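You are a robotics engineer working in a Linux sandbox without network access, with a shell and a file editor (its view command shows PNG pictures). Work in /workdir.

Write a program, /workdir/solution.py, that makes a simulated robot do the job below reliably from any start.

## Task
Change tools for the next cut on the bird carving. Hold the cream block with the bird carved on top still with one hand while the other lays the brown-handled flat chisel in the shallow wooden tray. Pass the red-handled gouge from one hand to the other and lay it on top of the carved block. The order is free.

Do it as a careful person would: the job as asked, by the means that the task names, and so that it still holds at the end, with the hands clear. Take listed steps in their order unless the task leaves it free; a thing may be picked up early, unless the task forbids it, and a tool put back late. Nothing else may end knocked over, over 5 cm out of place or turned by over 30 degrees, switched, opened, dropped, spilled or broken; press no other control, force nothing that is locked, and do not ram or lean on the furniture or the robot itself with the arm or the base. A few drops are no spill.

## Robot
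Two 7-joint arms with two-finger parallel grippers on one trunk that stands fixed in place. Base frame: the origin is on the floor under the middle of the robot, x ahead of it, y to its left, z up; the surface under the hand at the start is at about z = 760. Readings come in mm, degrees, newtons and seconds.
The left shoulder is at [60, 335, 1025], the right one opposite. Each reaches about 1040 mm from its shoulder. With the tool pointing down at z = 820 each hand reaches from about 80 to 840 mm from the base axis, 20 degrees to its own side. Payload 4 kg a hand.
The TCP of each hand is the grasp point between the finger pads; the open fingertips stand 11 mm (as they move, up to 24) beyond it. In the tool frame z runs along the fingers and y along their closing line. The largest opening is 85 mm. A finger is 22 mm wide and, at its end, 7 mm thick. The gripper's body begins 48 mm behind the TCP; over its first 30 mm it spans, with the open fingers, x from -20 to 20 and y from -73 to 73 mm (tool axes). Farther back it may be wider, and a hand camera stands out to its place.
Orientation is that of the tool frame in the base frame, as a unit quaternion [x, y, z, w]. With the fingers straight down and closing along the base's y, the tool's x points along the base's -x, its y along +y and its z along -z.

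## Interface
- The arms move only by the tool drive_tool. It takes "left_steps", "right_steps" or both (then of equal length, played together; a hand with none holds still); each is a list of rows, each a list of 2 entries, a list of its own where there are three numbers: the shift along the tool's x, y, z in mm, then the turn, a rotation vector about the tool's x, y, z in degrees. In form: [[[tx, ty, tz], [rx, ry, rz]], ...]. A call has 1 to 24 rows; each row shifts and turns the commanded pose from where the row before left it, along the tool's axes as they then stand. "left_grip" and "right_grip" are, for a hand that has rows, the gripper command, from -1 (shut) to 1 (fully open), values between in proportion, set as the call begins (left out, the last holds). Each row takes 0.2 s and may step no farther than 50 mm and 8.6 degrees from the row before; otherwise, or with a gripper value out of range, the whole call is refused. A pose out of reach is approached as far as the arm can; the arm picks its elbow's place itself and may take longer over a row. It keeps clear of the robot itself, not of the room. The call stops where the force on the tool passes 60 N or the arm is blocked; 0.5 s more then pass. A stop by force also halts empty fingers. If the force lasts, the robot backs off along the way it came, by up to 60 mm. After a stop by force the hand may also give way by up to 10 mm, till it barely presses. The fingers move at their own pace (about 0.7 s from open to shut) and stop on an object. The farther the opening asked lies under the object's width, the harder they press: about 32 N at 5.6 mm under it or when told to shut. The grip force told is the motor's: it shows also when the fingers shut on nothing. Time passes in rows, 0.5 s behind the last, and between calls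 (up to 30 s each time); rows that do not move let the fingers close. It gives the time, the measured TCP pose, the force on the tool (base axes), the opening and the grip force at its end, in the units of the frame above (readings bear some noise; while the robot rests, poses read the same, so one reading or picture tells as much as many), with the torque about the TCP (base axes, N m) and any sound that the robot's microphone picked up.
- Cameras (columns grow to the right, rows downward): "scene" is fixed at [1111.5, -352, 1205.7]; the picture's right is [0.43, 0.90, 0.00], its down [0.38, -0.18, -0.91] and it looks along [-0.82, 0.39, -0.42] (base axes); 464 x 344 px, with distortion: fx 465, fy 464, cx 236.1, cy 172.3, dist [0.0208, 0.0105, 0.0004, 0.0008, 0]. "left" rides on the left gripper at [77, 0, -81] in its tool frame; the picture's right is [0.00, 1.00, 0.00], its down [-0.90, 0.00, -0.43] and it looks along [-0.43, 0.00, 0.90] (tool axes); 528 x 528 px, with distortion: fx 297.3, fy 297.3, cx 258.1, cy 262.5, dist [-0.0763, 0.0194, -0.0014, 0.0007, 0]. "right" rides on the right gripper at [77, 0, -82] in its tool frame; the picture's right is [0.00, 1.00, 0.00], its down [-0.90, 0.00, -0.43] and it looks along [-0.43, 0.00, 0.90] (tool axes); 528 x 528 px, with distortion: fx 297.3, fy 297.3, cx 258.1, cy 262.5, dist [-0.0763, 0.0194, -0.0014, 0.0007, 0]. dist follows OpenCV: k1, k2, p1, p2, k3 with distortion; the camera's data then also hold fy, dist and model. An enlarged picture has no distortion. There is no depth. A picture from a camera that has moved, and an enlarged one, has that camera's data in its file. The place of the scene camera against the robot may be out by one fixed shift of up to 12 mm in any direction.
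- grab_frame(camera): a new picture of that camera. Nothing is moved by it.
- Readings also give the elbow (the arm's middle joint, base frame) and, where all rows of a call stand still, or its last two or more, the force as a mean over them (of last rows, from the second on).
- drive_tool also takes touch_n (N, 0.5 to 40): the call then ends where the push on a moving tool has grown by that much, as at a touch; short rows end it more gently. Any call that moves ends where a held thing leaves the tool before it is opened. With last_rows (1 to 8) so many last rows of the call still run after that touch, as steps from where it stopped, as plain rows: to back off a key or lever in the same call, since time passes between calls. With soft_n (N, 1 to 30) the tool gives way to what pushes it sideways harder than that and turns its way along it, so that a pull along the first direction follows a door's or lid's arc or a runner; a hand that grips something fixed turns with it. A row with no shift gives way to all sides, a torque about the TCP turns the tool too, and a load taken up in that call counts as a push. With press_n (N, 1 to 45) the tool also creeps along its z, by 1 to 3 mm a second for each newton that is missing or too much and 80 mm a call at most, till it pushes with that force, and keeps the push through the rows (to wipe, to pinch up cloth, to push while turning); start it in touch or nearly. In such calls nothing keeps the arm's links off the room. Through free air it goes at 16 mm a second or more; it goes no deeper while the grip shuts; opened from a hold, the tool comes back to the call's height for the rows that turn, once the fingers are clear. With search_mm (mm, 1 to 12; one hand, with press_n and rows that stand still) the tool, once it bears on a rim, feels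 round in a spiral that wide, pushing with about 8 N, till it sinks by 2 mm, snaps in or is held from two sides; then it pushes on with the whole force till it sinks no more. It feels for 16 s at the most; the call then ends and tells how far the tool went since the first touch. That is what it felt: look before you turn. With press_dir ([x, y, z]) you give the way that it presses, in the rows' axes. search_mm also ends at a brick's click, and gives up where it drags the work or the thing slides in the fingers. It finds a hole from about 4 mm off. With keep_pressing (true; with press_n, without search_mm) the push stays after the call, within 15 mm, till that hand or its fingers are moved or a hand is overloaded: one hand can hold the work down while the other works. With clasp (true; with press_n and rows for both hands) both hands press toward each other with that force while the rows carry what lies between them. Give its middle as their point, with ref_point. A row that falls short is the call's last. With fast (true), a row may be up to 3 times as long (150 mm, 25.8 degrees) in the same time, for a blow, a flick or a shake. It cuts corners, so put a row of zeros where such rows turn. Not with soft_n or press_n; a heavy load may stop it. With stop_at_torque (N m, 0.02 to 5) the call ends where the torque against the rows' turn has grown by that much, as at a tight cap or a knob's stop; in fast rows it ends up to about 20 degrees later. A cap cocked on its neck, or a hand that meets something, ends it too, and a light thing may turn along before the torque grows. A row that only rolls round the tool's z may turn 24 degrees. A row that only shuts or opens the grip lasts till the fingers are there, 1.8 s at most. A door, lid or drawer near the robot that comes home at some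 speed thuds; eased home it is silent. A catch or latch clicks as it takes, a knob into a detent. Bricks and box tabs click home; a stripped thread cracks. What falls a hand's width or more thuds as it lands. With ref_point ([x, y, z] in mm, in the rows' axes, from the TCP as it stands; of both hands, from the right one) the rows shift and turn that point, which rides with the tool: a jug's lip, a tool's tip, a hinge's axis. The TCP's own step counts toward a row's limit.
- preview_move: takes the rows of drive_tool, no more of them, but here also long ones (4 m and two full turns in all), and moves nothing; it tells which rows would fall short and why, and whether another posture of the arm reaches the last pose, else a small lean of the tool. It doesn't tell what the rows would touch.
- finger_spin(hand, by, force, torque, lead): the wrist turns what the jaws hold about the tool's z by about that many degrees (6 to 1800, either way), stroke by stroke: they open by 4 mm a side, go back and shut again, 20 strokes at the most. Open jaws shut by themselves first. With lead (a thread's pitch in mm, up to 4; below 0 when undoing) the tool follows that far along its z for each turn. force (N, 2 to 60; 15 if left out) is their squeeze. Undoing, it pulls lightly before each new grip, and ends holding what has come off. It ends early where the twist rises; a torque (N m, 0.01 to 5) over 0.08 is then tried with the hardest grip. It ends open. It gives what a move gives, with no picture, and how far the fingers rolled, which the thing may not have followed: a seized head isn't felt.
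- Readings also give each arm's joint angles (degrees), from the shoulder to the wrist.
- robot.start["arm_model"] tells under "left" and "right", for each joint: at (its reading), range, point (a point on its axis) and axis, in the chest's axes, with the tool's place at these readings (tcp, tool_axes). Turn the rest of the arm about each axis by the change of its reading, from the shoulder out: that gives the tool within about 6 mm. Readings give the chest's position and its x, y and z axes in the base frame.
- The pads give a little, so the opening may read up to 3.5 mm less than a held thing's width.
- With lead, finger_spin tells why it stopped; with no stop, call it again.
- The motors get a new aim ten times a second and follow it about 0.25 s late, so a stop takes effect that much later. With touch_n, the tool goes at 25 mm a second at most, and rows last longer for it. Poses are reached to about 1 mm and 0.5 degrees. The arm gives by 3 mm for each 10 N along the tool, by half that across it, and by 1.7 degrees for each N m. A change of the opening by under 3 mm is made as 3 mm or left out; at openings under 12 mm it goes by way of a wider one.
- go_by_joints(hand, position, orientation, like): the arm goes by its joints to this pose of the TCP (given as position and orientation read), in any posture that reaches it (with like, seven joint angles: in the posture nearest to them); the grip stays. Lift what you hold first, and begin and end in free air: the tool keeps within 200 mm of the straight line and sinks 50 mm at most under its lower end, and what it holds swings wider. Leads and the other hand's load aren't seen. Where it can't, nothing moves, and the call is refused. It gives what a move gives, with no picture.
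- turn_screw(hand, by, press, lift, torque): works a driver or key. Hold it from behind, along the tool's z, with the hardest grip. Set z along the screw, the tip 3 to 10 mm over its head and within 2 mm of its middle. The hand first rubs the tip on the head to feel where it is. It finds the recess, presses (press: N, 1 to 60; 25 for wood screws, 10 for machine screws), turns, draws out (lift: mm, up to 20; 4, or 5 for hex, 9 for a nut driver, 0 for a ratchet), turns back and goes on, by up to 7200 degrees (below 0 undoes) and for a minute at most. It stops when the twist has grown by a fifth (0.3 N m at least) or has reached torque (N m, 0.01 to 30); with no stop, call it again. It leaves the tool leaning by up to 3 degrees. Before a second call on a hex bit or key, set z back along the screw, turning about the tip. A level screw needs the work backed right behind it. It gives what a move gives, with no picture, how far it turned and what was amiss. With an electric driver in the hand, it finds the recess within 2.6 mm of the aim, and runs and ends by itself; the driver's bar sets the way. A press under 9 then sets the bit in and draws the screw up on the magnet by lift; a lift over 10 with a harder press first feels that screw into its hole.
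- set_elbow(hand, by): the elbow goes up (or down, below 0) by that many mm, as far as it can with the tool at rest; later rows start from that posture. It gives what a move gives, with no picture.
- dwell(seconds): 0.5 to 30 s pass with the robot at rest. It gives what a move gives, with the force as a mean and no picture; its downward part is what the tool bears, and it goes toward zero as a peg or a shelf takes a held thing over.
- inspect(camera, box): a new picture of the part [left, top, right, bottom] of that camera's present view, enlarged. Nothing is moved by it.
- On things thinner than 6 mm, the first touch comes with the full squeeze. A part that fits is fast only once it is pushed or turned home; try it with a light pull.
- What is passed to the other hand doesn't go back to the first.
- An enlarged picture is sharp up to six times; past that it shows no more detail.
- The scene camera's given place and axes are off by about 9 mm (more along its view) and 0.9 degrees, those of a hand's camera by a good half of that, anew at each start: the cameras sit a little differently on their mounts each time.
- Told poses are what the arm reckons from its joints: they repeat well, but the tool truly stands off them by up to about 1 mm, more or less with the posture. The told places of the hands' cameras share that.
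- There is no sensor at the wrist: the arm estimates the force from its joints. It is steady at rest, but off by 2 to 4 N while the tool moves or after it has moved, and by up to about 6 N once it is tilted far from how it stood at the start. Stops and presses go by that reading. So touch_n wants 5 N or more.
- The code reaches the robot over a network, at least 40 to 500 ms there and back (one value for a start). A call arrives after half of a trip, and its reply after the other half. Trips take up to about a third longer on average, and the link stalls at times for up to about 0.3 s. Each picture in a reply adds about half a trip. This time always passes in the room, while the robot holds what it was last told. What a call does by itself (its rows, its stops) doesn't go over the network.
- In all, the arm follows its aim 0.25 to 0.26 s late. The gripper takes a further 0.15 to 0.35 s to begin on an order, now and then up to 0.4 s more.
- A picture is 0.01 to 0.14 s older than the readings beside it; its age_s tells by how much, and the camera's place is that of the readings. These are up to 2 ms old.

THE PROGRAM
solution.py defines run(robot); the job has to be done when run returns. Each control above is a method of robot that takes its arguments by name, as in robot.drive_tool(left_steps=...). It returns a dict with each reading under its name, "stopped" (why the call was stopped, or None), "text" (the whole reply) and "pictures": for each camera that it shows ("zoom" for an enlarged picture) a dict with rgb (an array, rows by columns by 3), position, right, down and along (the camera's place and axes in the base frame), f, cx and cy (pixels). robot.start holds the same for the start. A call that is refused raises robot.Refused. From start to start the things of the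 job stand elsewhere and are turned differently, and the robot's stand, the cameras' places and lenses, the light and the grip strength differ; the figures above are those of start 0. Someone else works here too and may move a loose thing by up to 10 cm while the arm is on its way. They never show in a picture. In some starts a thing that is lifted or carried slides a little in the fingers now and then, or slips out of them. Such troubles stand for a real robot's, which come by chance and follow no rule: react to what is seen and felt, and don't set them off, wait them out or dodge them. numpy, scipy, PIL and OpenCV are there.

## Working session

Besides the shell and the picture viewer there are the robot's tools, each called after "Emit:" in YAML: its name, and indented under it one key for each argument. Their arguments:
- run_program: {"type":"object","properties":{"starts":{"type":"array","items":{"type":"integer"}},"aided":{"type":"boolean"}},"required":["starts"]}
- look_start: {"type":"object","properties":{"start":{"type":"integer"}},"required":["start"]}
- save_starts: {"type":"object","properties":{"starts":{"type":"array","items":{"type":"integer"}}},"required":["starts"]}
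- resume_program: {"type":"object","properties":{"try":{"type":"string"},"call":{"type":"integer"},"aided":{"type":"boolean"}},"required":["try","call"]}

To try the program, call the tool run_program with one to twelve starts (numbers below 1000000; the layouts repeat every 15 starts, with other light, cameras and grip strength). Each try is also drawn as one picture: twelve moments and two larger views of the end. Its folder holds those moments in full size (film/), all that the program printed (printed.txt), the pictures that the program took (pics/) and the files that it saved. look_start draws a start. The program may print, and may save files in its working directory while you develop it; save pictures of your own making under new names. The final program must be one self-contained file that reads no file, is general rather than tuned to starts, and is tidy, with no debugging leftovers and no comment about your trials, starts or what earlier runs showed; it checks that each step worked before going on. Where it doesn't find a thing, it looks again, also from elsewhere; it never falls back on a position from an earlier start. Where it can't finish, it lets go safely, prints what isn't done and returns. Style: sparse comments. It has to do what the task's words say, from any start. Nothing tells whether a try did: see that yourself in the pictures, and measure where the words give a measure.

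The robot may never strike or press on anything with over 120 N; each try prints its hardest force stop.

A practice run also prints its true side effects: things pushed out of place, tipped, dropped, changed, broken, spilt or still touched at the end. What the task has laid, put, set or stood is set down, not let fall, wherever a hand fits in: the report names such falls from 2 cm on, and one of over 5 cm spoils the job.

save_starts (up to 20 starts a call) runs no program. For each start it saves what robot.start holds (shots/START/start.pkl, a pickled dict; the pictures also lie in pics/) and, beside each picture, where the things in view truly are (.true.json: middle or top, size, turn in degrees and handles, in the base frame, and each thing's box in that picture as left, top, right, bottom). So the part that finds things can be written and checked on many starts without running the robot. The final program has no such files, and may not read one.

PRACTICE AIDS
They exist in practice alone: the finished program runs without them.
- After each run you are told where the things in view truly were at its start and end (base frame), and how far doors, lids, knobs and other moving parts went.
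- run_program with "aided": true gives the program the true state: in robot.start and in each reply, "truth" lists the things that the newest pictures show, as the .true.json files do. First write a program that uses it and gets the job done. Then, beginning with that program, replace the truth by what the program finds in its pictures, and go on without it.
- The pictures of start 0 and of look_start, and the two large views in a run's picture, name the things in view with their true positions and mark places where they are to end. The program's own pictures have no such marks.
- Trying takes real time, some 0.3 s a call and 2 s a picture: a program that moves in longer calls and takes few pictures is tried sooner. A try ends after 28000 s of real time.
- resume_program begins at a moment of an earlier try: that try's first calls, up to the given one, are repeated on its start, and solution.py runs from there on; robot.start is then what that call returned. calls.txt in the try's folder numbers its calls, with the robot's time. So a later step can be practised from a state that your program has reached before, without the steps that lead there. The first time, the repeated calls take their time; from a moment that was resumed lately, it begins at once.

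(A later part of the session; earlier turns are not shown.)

View /workdir/my/m0.png

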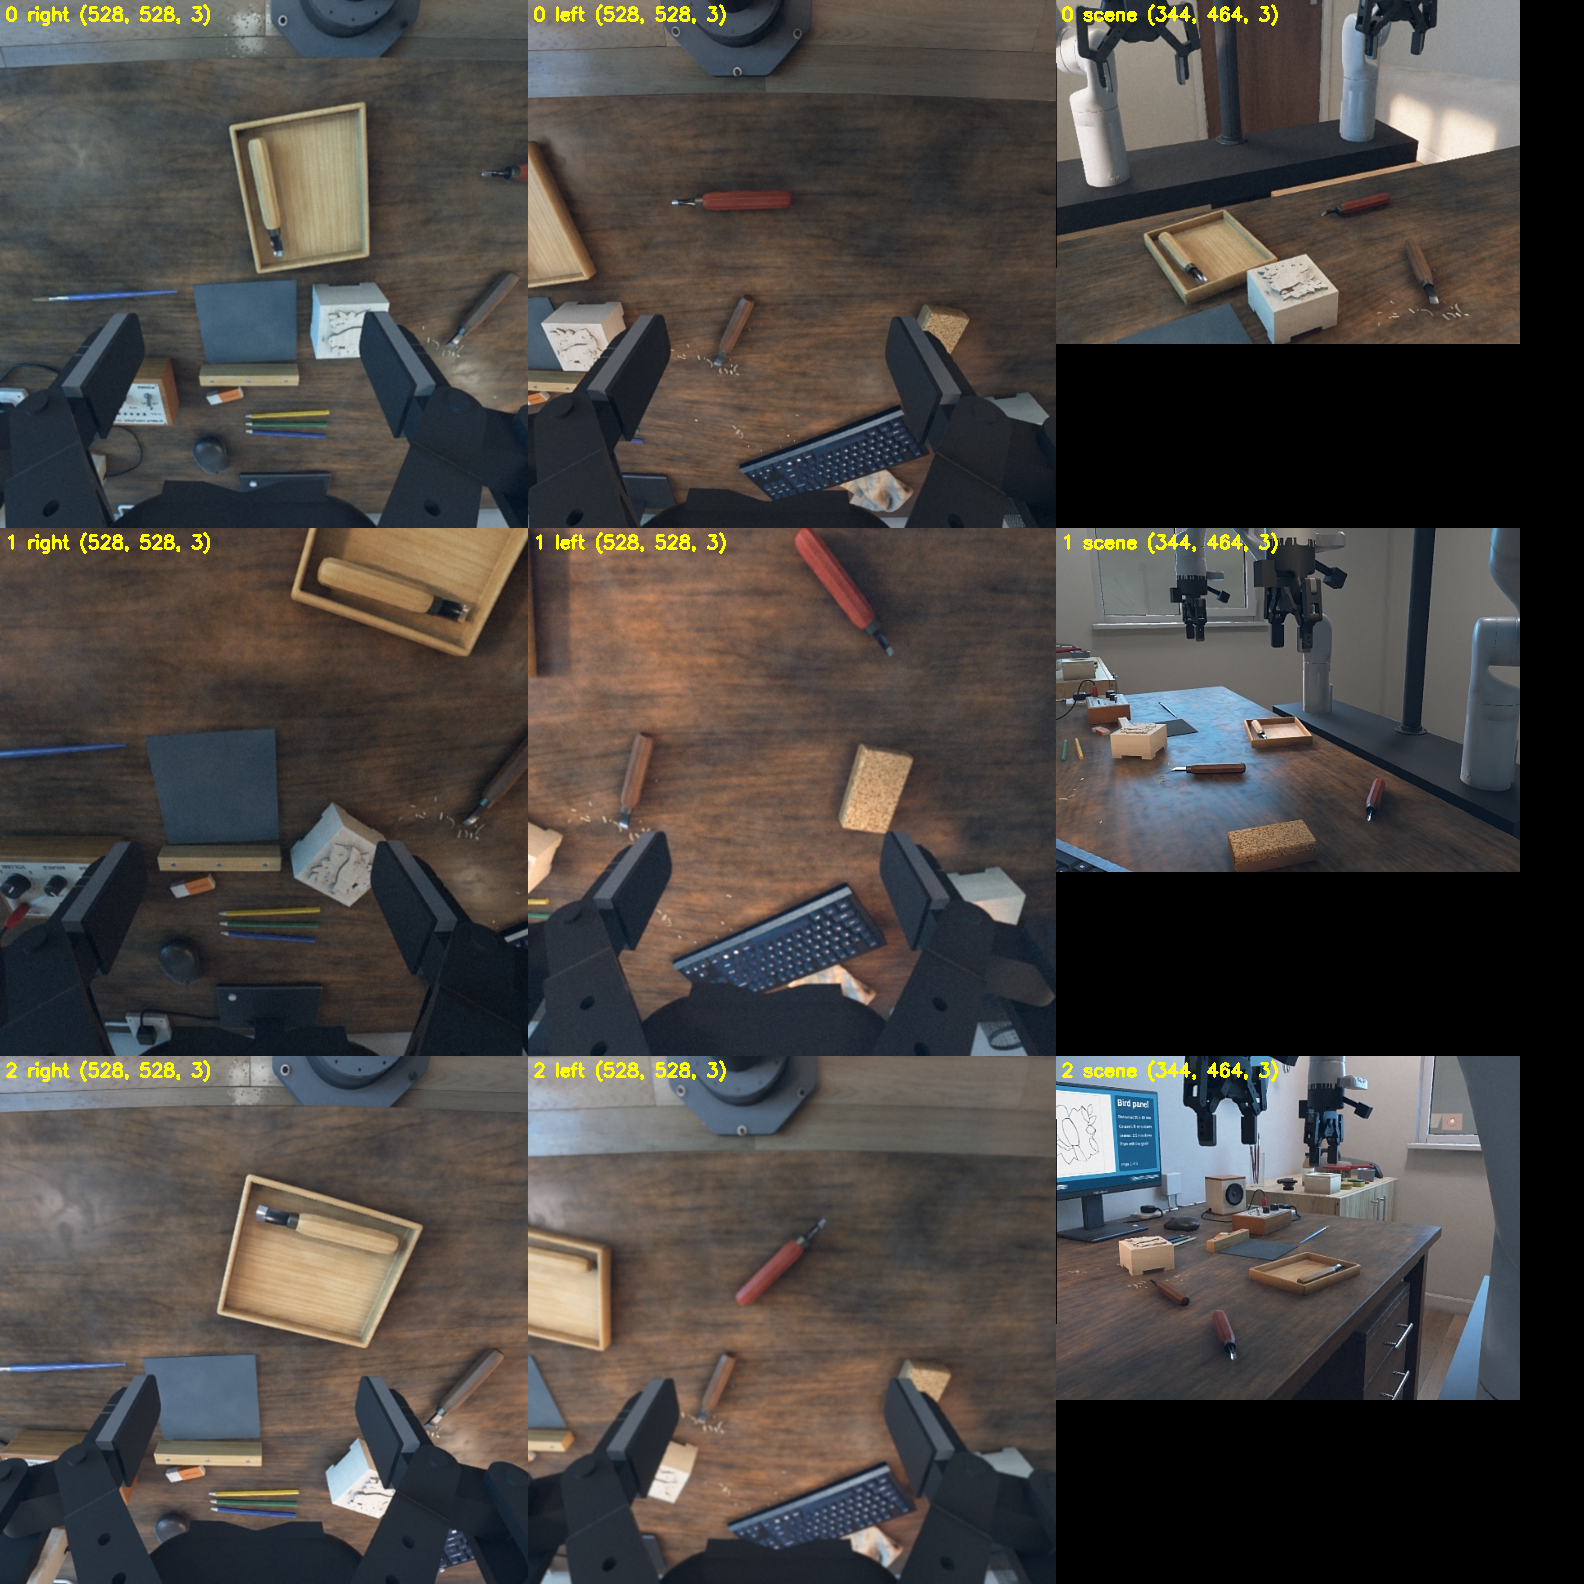

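View /workdir/my/m1.png

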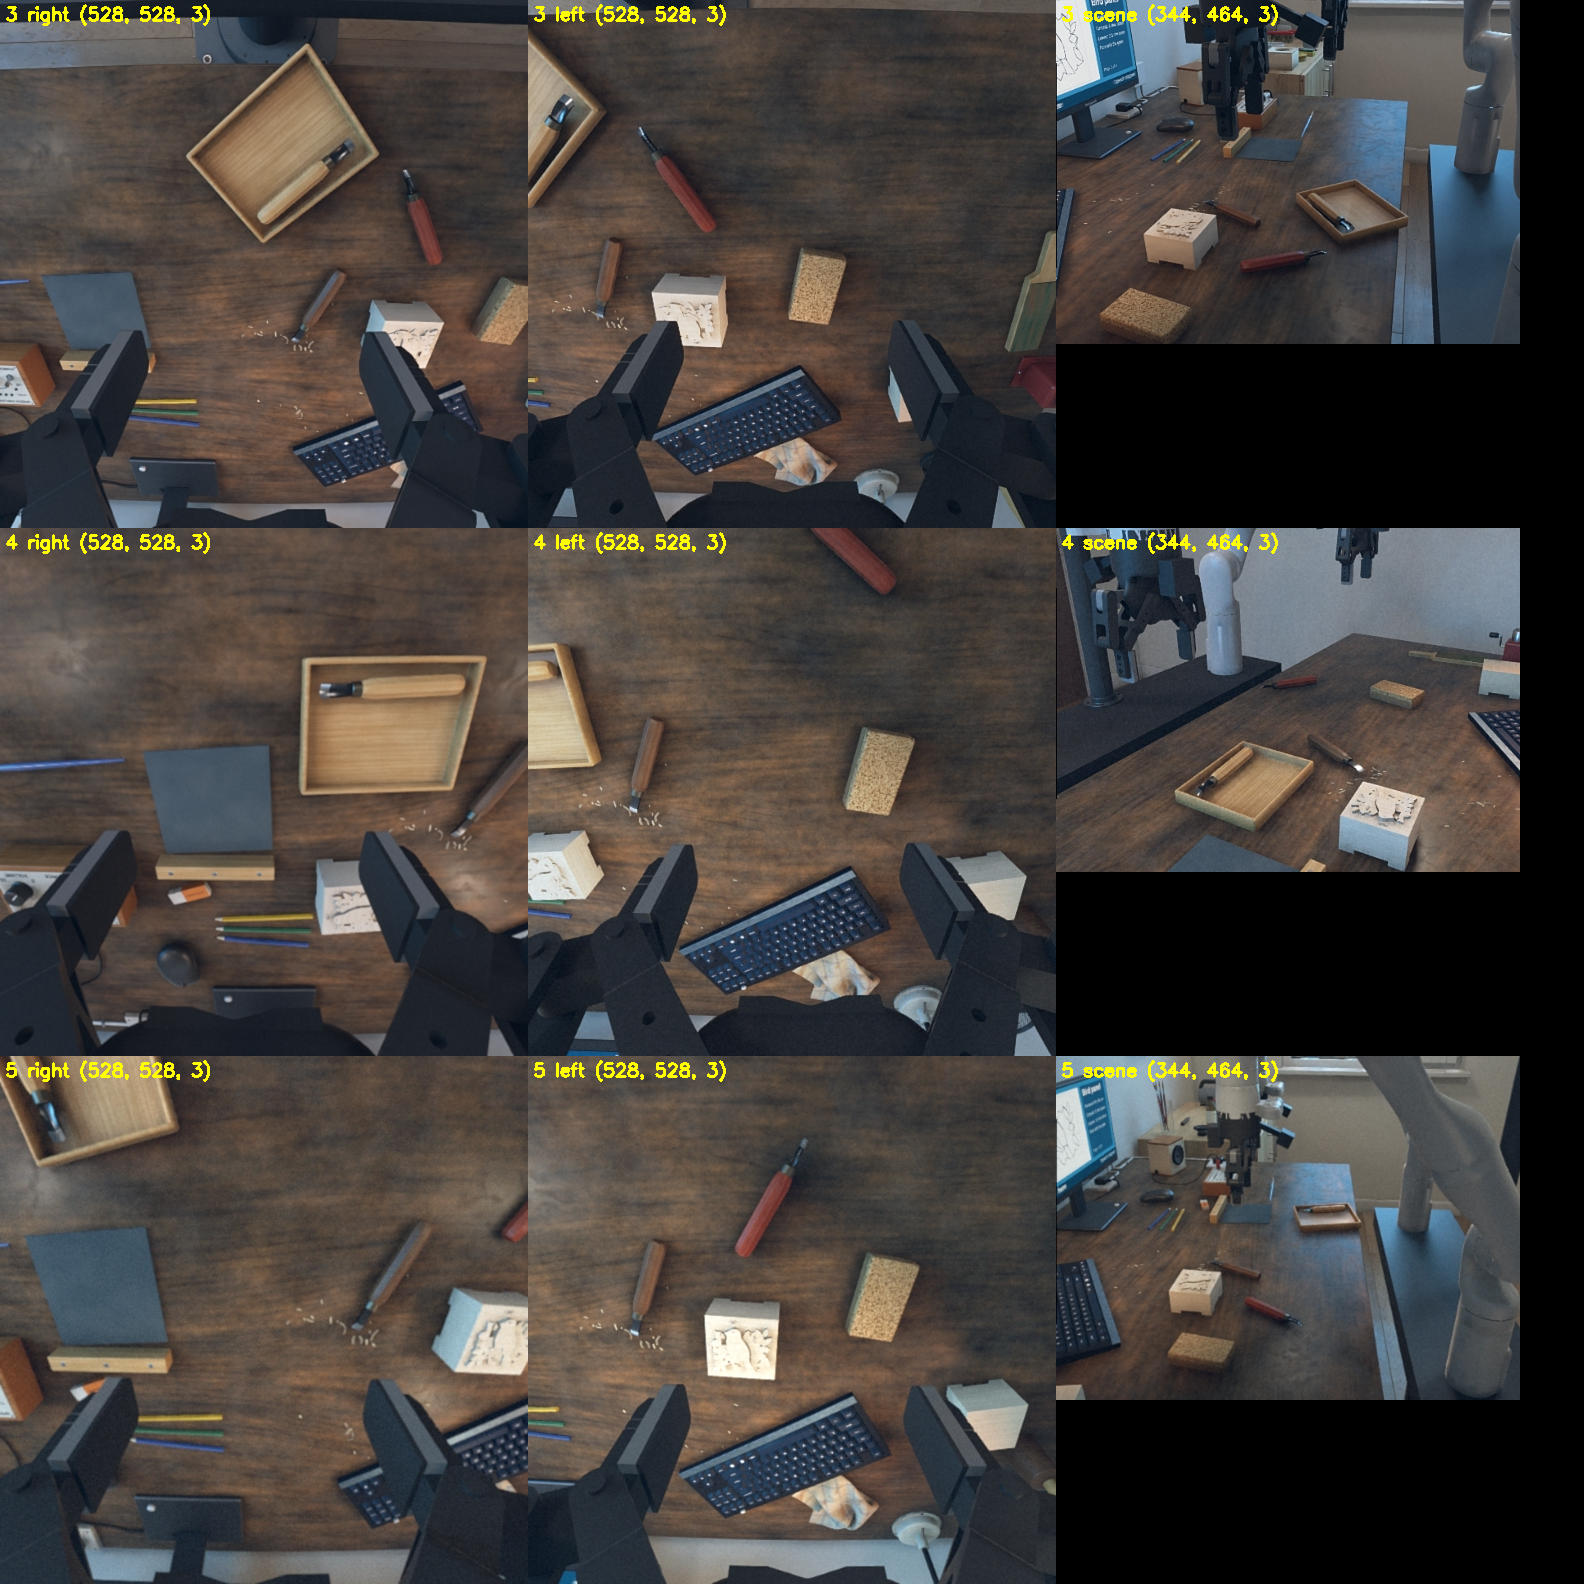

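View /workdir/my/m2.png

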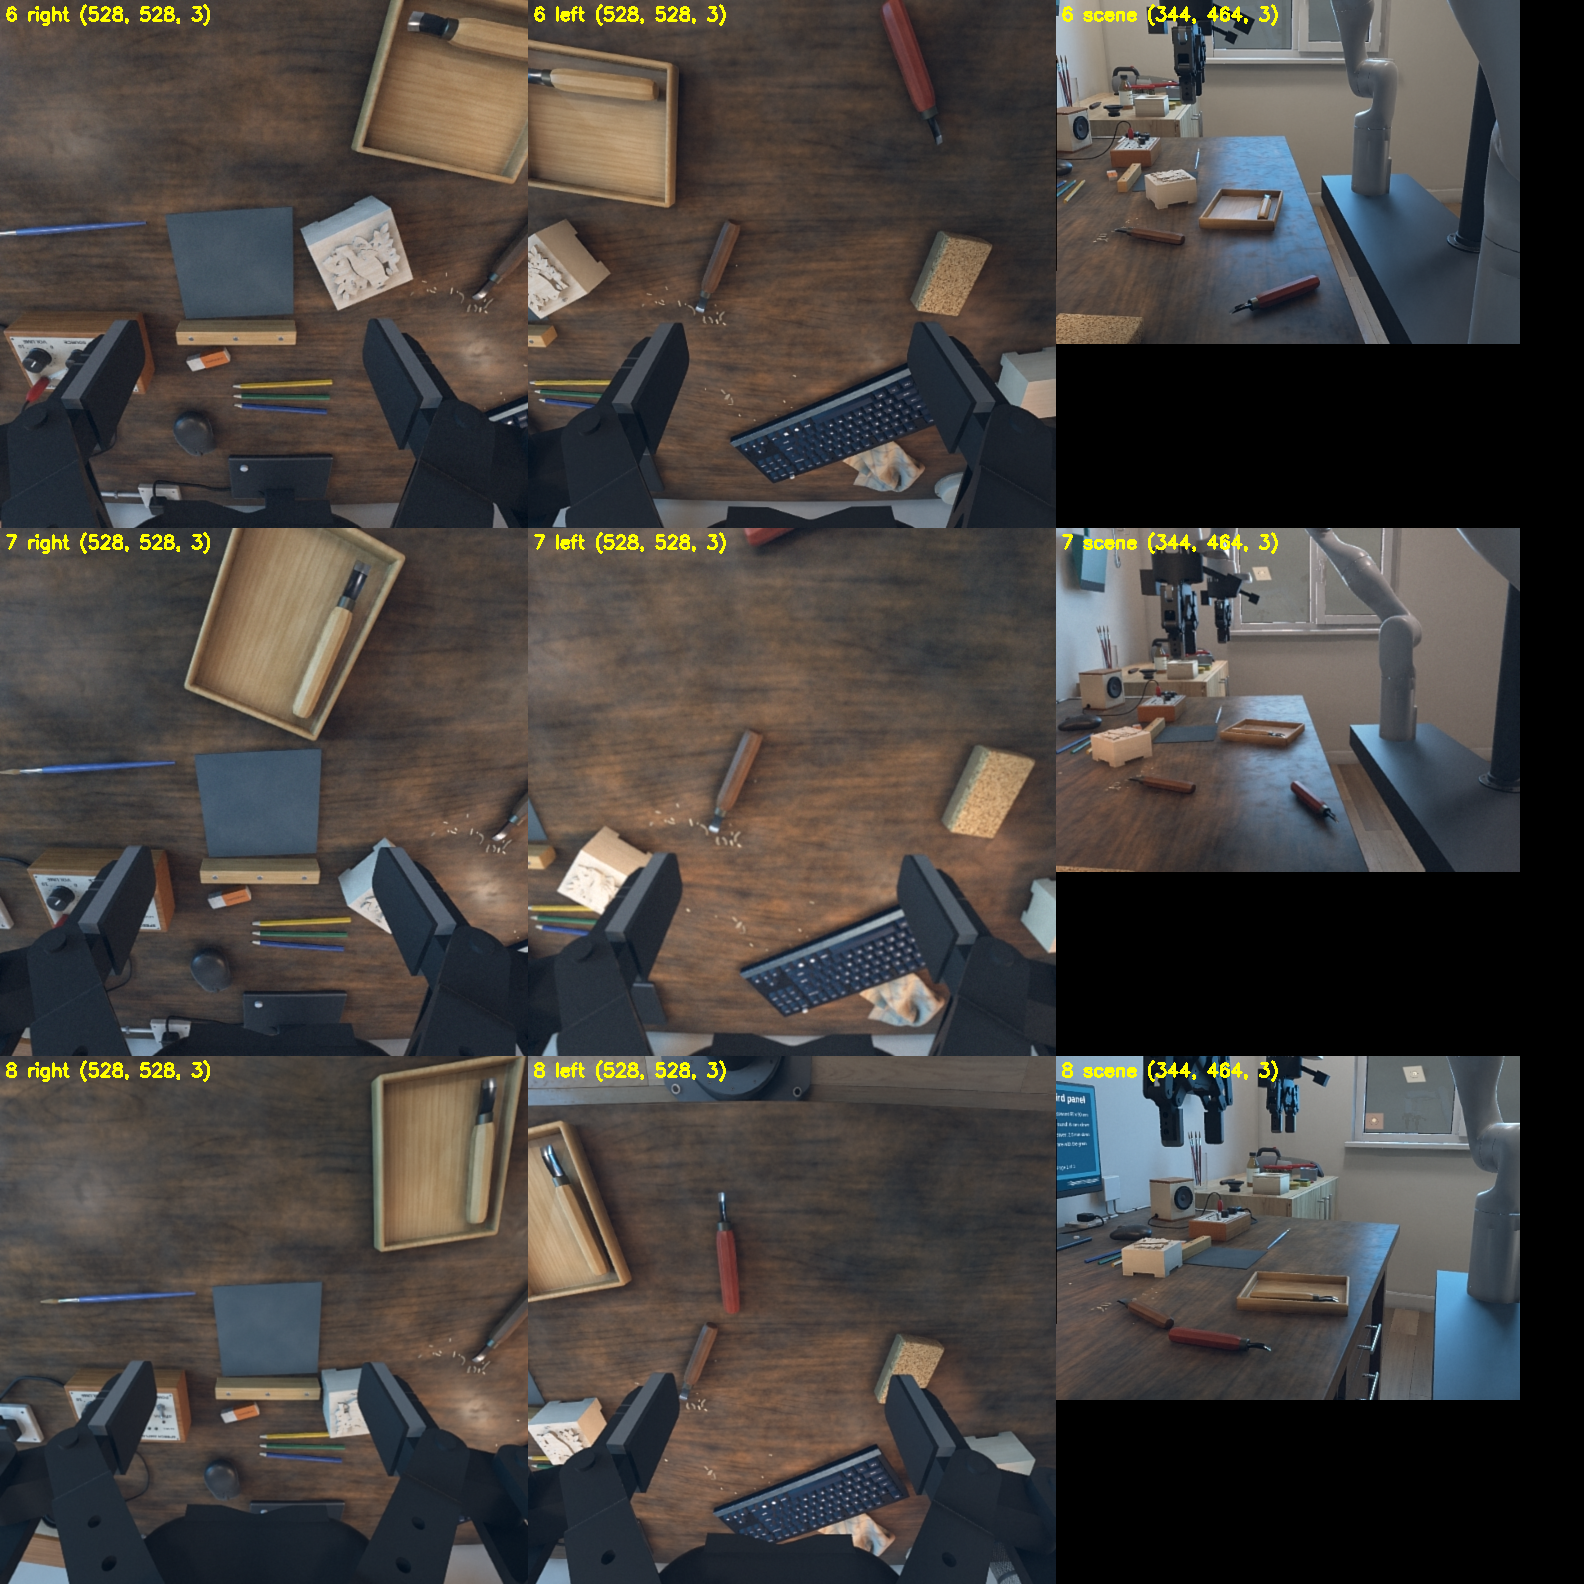

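View /workdir/my/m3.png

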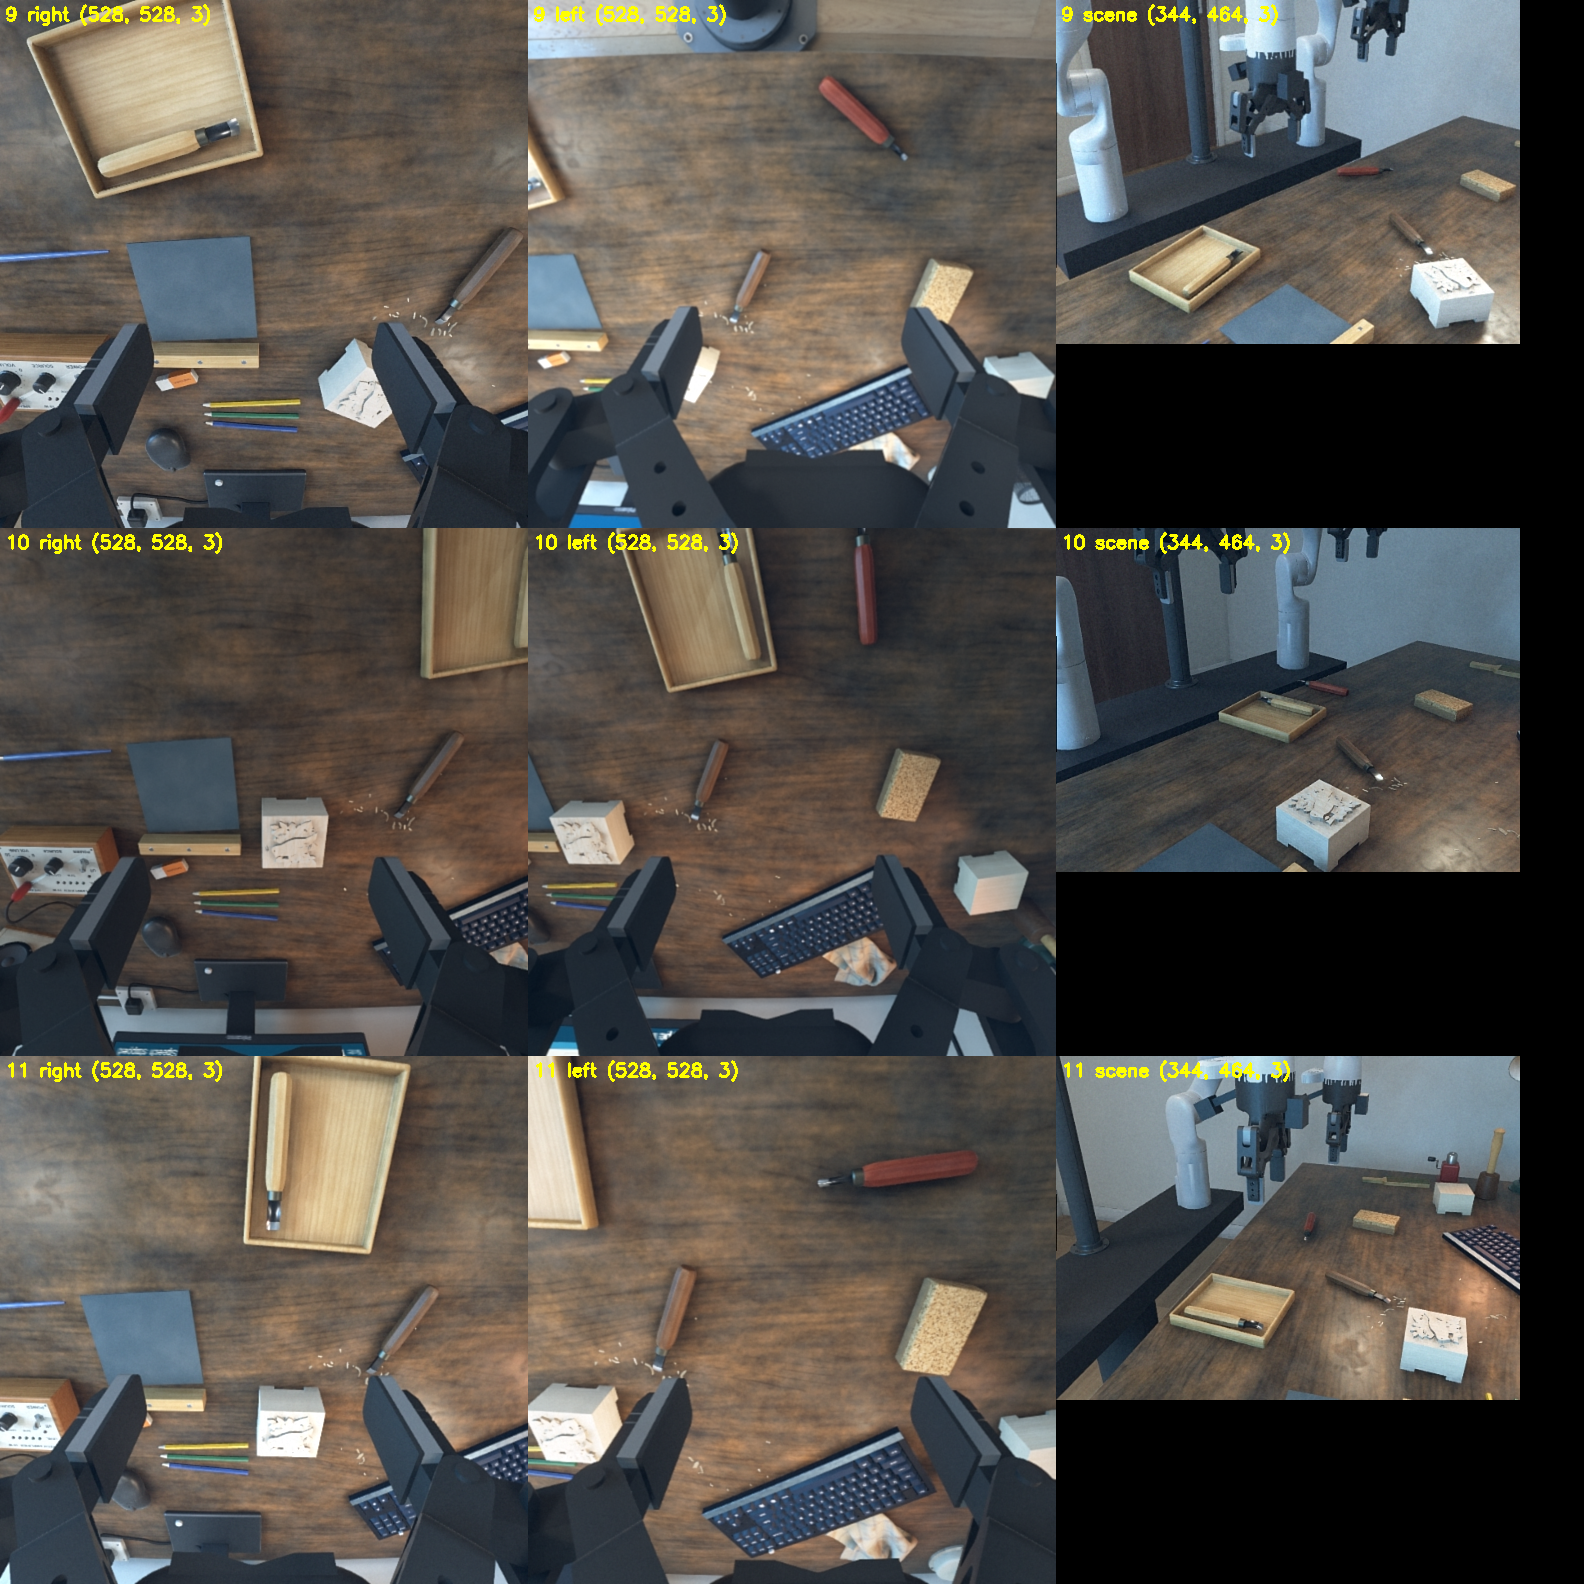

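View /workdir/my/m4.png

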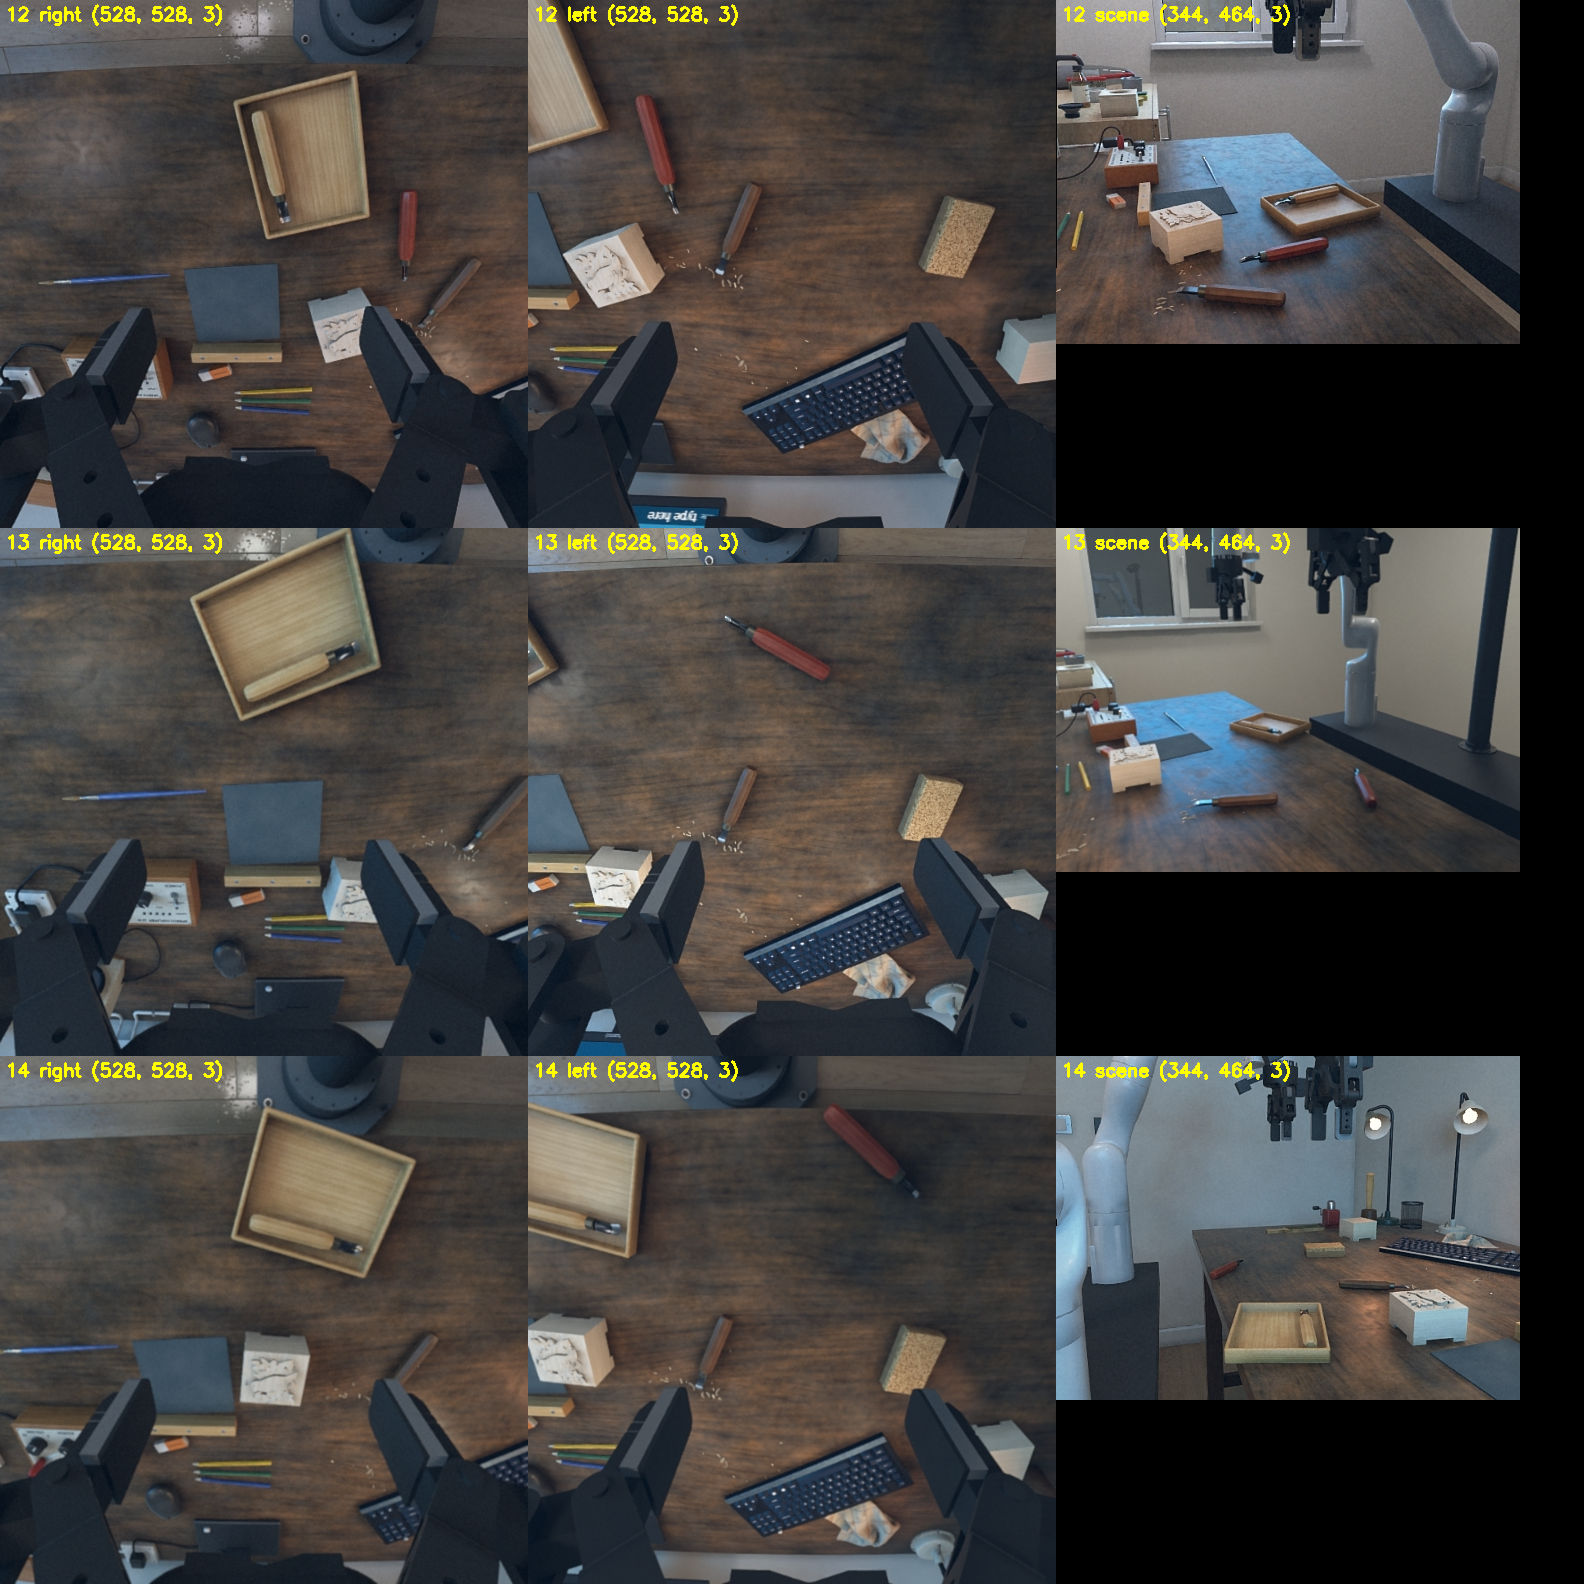

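```bash
cd /workdir && python3 -c "import torch" ; python3 -c "import sklearn"; python3 -c "import numba"; python3 -c "import matplotlib"; python3 -c "import mujoco"; python3 --version; which gcc g++ cc
cat > solution.py <<'E'
import numpy as np, time, pickle
from scipy.spatial.transform import Rotation as Rot

def pose(r,h):
    return np.array(r[h+'_position'],float), Rot.from_quat(r[h+'_orientation']).as_matrix()
def down(yaw):
    return Rot.from_euler('z',yaw,degrees=True).as_matrix()@np.diag([-1.,1,-1])
def rows(p0,R0,p1,R1,n=None,step=45,turn=8):
    rv=Rot.from_matrix(R0.T@R1).as_rotvec()
    if n is None: n=max(1,int(np.ceil(max(np.linalg.norm(p1-p0)/step,np.degrees(np.linalg.norm(rv))/turn))))
    out=[];R=R0
    for i in range(n):
        out.append([(R.T@(p1-p0)/n).tolist(),np.degrees(rv/n).tolist()])
        R=R@Rot.from_rotvec(rv/n).as_matrix()
    return out
def run(robot):
    S={'r':robot.start}
    print([m for m in dir(robot) if not m.startswith('_')])
    T={t['name']:t for t in robot.start['truth'] if 'centre' in t} if isinstance(robot.start['truth'],list) else None
    print(type(robot.start['truth']), str(robot.start['truth'])[:1500])
    def go(h,p,R,**k):
        p0,R0=pose(S['r'],h)
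        t=time.time()
        r=robot.drive_tool(**{h+'_steps':rows(p0,R0,np.array(p,float),R)},**k)
        print('---',time.time()-t,list(r.keys()),list(r.get('pictures',{}).keys()));print(r['text'])
        S['r']=r
    go('left',[659,71,900],down(-25))
    t=time.time();r=robot.grab_frame(camera='left');print(time.time()-t,r.keys(),r['text'])
    go('left',[450,86,860],down(-88))
    t=time.time();r=robot.inspect(camera='left',box=[130,150,400,420]);print(time.time()-t,r.keys(),r['text'],{k:(v if k!='rgb' else v.shape) for k,v in r['pictures']['zoom'].items()})
    go('right',[655,-143,900],down(0))
    p0,R0=pose(S['r'],'left')
    for tgt in ([479,-210,800],[655,-100,900],[1100,86,860]):
        t=time.time();r=robot.preview_move(left_steps=rows(p0,R0,np.array(tgt,float),R0));print(time.time()-t,r)
    r=robot.inspect(camera='scene',box=[320,220,410,320])
    r=robot.inspect(camera='scene',box=[180,240,300,344])
    r=robot.inspect(camera='scene',box=[255,170,345,240])
    r=robot.grab_frame(camera='scene')
    r=robot.dwell(seconds=0.5);print(r)
    r=robot.set_elbow(hand='right',by=-100);print(r['text'])
E
```

```text
Python 3.13.15Traceback (most recent call last):
  File "<string>", line 1, in <module>
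    import torch
ModuleNotFoundError: No module named 'torch'
Traceback (most recent call last):
  File "<string>", line 1, in <module>
    import sklearn
ModuleNotFoundError: No module named 'sklearn'
Traceback (most recent call last):
  File "<string>", line 1, in <module>
    import numba
ModuleNotFoundError: No module named 'numba'
Traceback (most recent call last):
  File "<string>", line 1, in <module>
    import matplotlib
ModuleNotFoundError: No module named 'matplotlib'
which: no gcc in (/usr/local/sbin:/usr/local/bin:/usr/sbin:/usr/bin:/sbin:/bin)
which: no g++ in (/usr/local/sbin:/usr/local/bin:/usr/sbin:/usr/bin:/sbin:/bin)
which: no cc in (/usr/local/sbin:/usr/local/bin:/usr/sbin:/usr/bin:/sbin:/bin)
```

Emit:
run_program:
  starts: [0]
  aided: true

```text
start 0: the program ran to its end; ended at 12 s after 14 calls; force stops 0; side effects: none; picture: runs/002_start0/film.png
truly, at the start (base frame, mm): carved bird block middle [655.0, -143.0, 791.0], turned -179.0 degrees; flat chisel middle [659.0, 71.0, 771.0], turned -25.0 degrees; tool tray top [479.0, -210.0, 765.0], turned 9.0 degrees; narrow gouge middle [450.0, 86.0, 771.0], turned -88.0 degrees; wide gouge middle [486.0, -255.0, 776.0], turned 11.0 degrees; tool tray middle [479.0, -210.0, 771.0], turned 9.0 degrees; rubber carving mat middle [680.0, -285.0, 761.0], turned -87.0 degrees; art brush middle [625.0, -500.0, 765.0], turned -87.0 degrees; amplifier power switch middle [779.0, -439.0, 823.0], turned to -22.0 degrees (shut -22.0, open 22.0); sanding block middle [665.0, 385.0, 775.0], turned -10.0 degrees; wood chip middle [740.0, 70.0, 761.0], turned -90.0 degrees; wood chip middle [747.0, 43.0, 761.0], turned -90.0 degrees
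truly, at the end (base frame, mm): carved bird block middle [655.0, -143.0, 791.0], turned -179.0 degrees; flat chisel middle [659.0, 71.0, 771.0], turned -25.0 degrees; tool tray top [479.0, -210.0, 765.0], turned 9.0 degrees; narrow gouge middle [450.0, 86.0, 771.0], turned -88.0 degrees; rubber carving mat middle [680.0, -285.0, 761.0], turned -87.0 degrees; wide gouge middle [486.0, -255.0, 776.0], turned 11.0 degrees; tool tray middle [479.0, -210.0, 771.0], turned 9.0 degrees; wood chip middle [730.0, 26.0, 761.0], turned -91.0 degrees; wood chip middle [747.0, 43.0, 761.0], turned -90.0 degrees; wood chip middle [748.0, 52.0, 761.0], turned -90.0 degrees; wood chip middle [740.0, 70.0, 761.0], turned -90.0 degrees; pencil middle [886.0, -221.0, 764.0], turned -87.0 degrees; pencil middle [915.0, -220.0, 764.0], turned -92.0 degrees; pencil middle [944.0, -221.0, 764.0], turned -97.0 degrees; wood chip middle [902.0, 55.0, 761.0], turned -90.0 degrees; wood chip middle [915.0, 60.0, 761.0], turned -90.0 degrees
truly, parts that move: amplifier power switch turns from -22 (shut) to 22 (open) degrees: -22 at the start, -22 to -22 on the way, -22 at the end; space bar slides from 0 (shut) to 3 (open) mm: -0 at the start, -0 to -0 on the way, -0 at the end; alt graph key slides from 0 (shut) to 3 (open) mm: -0 at the start, -0 to -0 on the way, -0 at the end; desktop key slides from 0 (shut) to 3 (open) mm: -0 at the start, -0 to -0 on the way, -0 at the end; alt key slides from 0 (shut) to 3 (open) mm: -0 at the start, -0 to -0 on the way, -0 at the end; menu key slides from 0 (shut) to 3 (open) mm: -0 at the start, -0 to -0 on the way, -0 at the end; function key slides from 0 (shut) to 3 (open) mm: -0 at the start, -0 to -0 on the way, -0 at the end; letter n key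 slides from 0 (shut) to 3 (open) mm: -0 at the start, -0 to -0 on the way, -0 at the end
lt': 0, 'foot_top_z': [760.0, 781.0]}, {'name': 'rubber carving mat', 'centre': [680.0, -285.0, 761.0], 'size': [150.0, 150.0, 3.0], 'yaw': -87.0, 'tilt': 0, 'foot_top_z': [760.0, 763.0]}, {'name': 'wide gouge', 'centre': [486.0, -255.0, 776.0], 'size': [150.0, 21.0, 21.0], 'yaw': 11.0, 'tilt': 0, 'foot_top_z': [765.0, 786.0]}, {'name': 'tool tray', 'centre': [479.0, -210.0, 771.0], 'size': [185.0, 150.0, 22.0], 'yaw': 9.0, 'tilt': 0, 'foot_top_z': [760.0, 782.0]}, {'name': 'wood chip', 'centre': [730.0, 26.0, 761.0], 'size': [9.0, 18.0, 2.0], 'yaw': -91.0, 'tilt': 13, 'foot_top_z': [758.0, 764.0]}, {'name': 'wood chip', 'centre': [747.0, 43.0, 761.0], 'size': [5.0, 14.0, 2.0], 'yaw': -90.0, 'tilt': 0, 'foot_top_z': [760.0, 762.0]}, {'name': 'wood chip', 'centre': [748.0, 52.0, 761.0], 'size': [7.0, 12.0, 2.0], 'yaw': -90.0, 'tilt': 0, 'foot_top_z': [760.0, 762.0]}, {'name': 'wood chip', 'centre': [740.0, 70.0, 761.0], 'size': [10.0, 17.0, 2.0], 'yaw': -90.0, 'tilt': 0, 'foot_top_z': [760.0, 762.0]}, {'name': 'pencil', 'centre': [886.0, -221.0, 764.0], 'size': [7.0, 8.0, 160.0], 'yaw': -87.0, 'tilt': 90, 'foot_top_z': [760.0, 767.0]}, {'name': 'eraser', 'centre': [830.0, -330.0, 766.0], 'size': [62.0, 22.0, 12.0], 'yaw': -70.0, 'tilt': 0, 'foot_top_z': [760.0, 772.0]}, {'name': 'pencil', 'centre': [915.0, -220.0, 764.0], 'size': [7.0, 8.0, 160.0], 'yaw': -92.0, 'tilt': 90, 'foot_top_z': [760.0, 767.0]}, {'name': 'pencil', 'centre': [944.0, -221.0, 764.0], 'size': [7.0, 8.0, 160.0], 'yaw': -97.0, 'tilt': 90, 'foot_top_z': [760.0, 767.0]}, {'name': 'amplifier power switch', 'centre': [779.0, -439.0, 823.0], 'handles': [[779.0, -436.0, 830.0]], 'moves': 'turns', 'axis': [1.0, 0.0, 0.0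], 'pivot': [779.0, -443.0, 813.0], 'now': -22.0, 'shut_open': [-22.0, 22.0]}], 'pictures': {}}
time: 11.5
left_position: [450.4, 87.9, 860.7]
left_orientation: [0.695, 0.719, 0.0, 0.0]
left_wrist_force: [0.7, 0.6, 0.8]
left_torque: [-0.03, 0.14, -0.09]
left_width: 85.1
left_finger_force: 0.1
left_joint angles: [-7.4, 79.3, -101.9, 98.0, 77.6, 100.0, 175.3]
left_elbow: [466.9, 395.9, 1109.1]
right_position: [655.0, -143.9, 900.5]
right_orientation: [0.0, 1.0, 0.0, 0.0]
right_wrist_force: [0.4, -1.6, 0.8]
right_torque: [0.18, -0.1, -0.19]
right_width: 85.1
right_finger_force: 0.1
right_joint angles: [-5.6, 74.4, -92.5, 54.6, 78.6, 101.0, 129.5]
right_elbow: [460.1, -382.1, 1144.0]
chest position: [-0.0, -0.1, 1024.6]
chest axes: [[1.0, 0.0, 0.0], [0.0, 1.0, 0.0], [0.0, 0.0, 1.0]]
```

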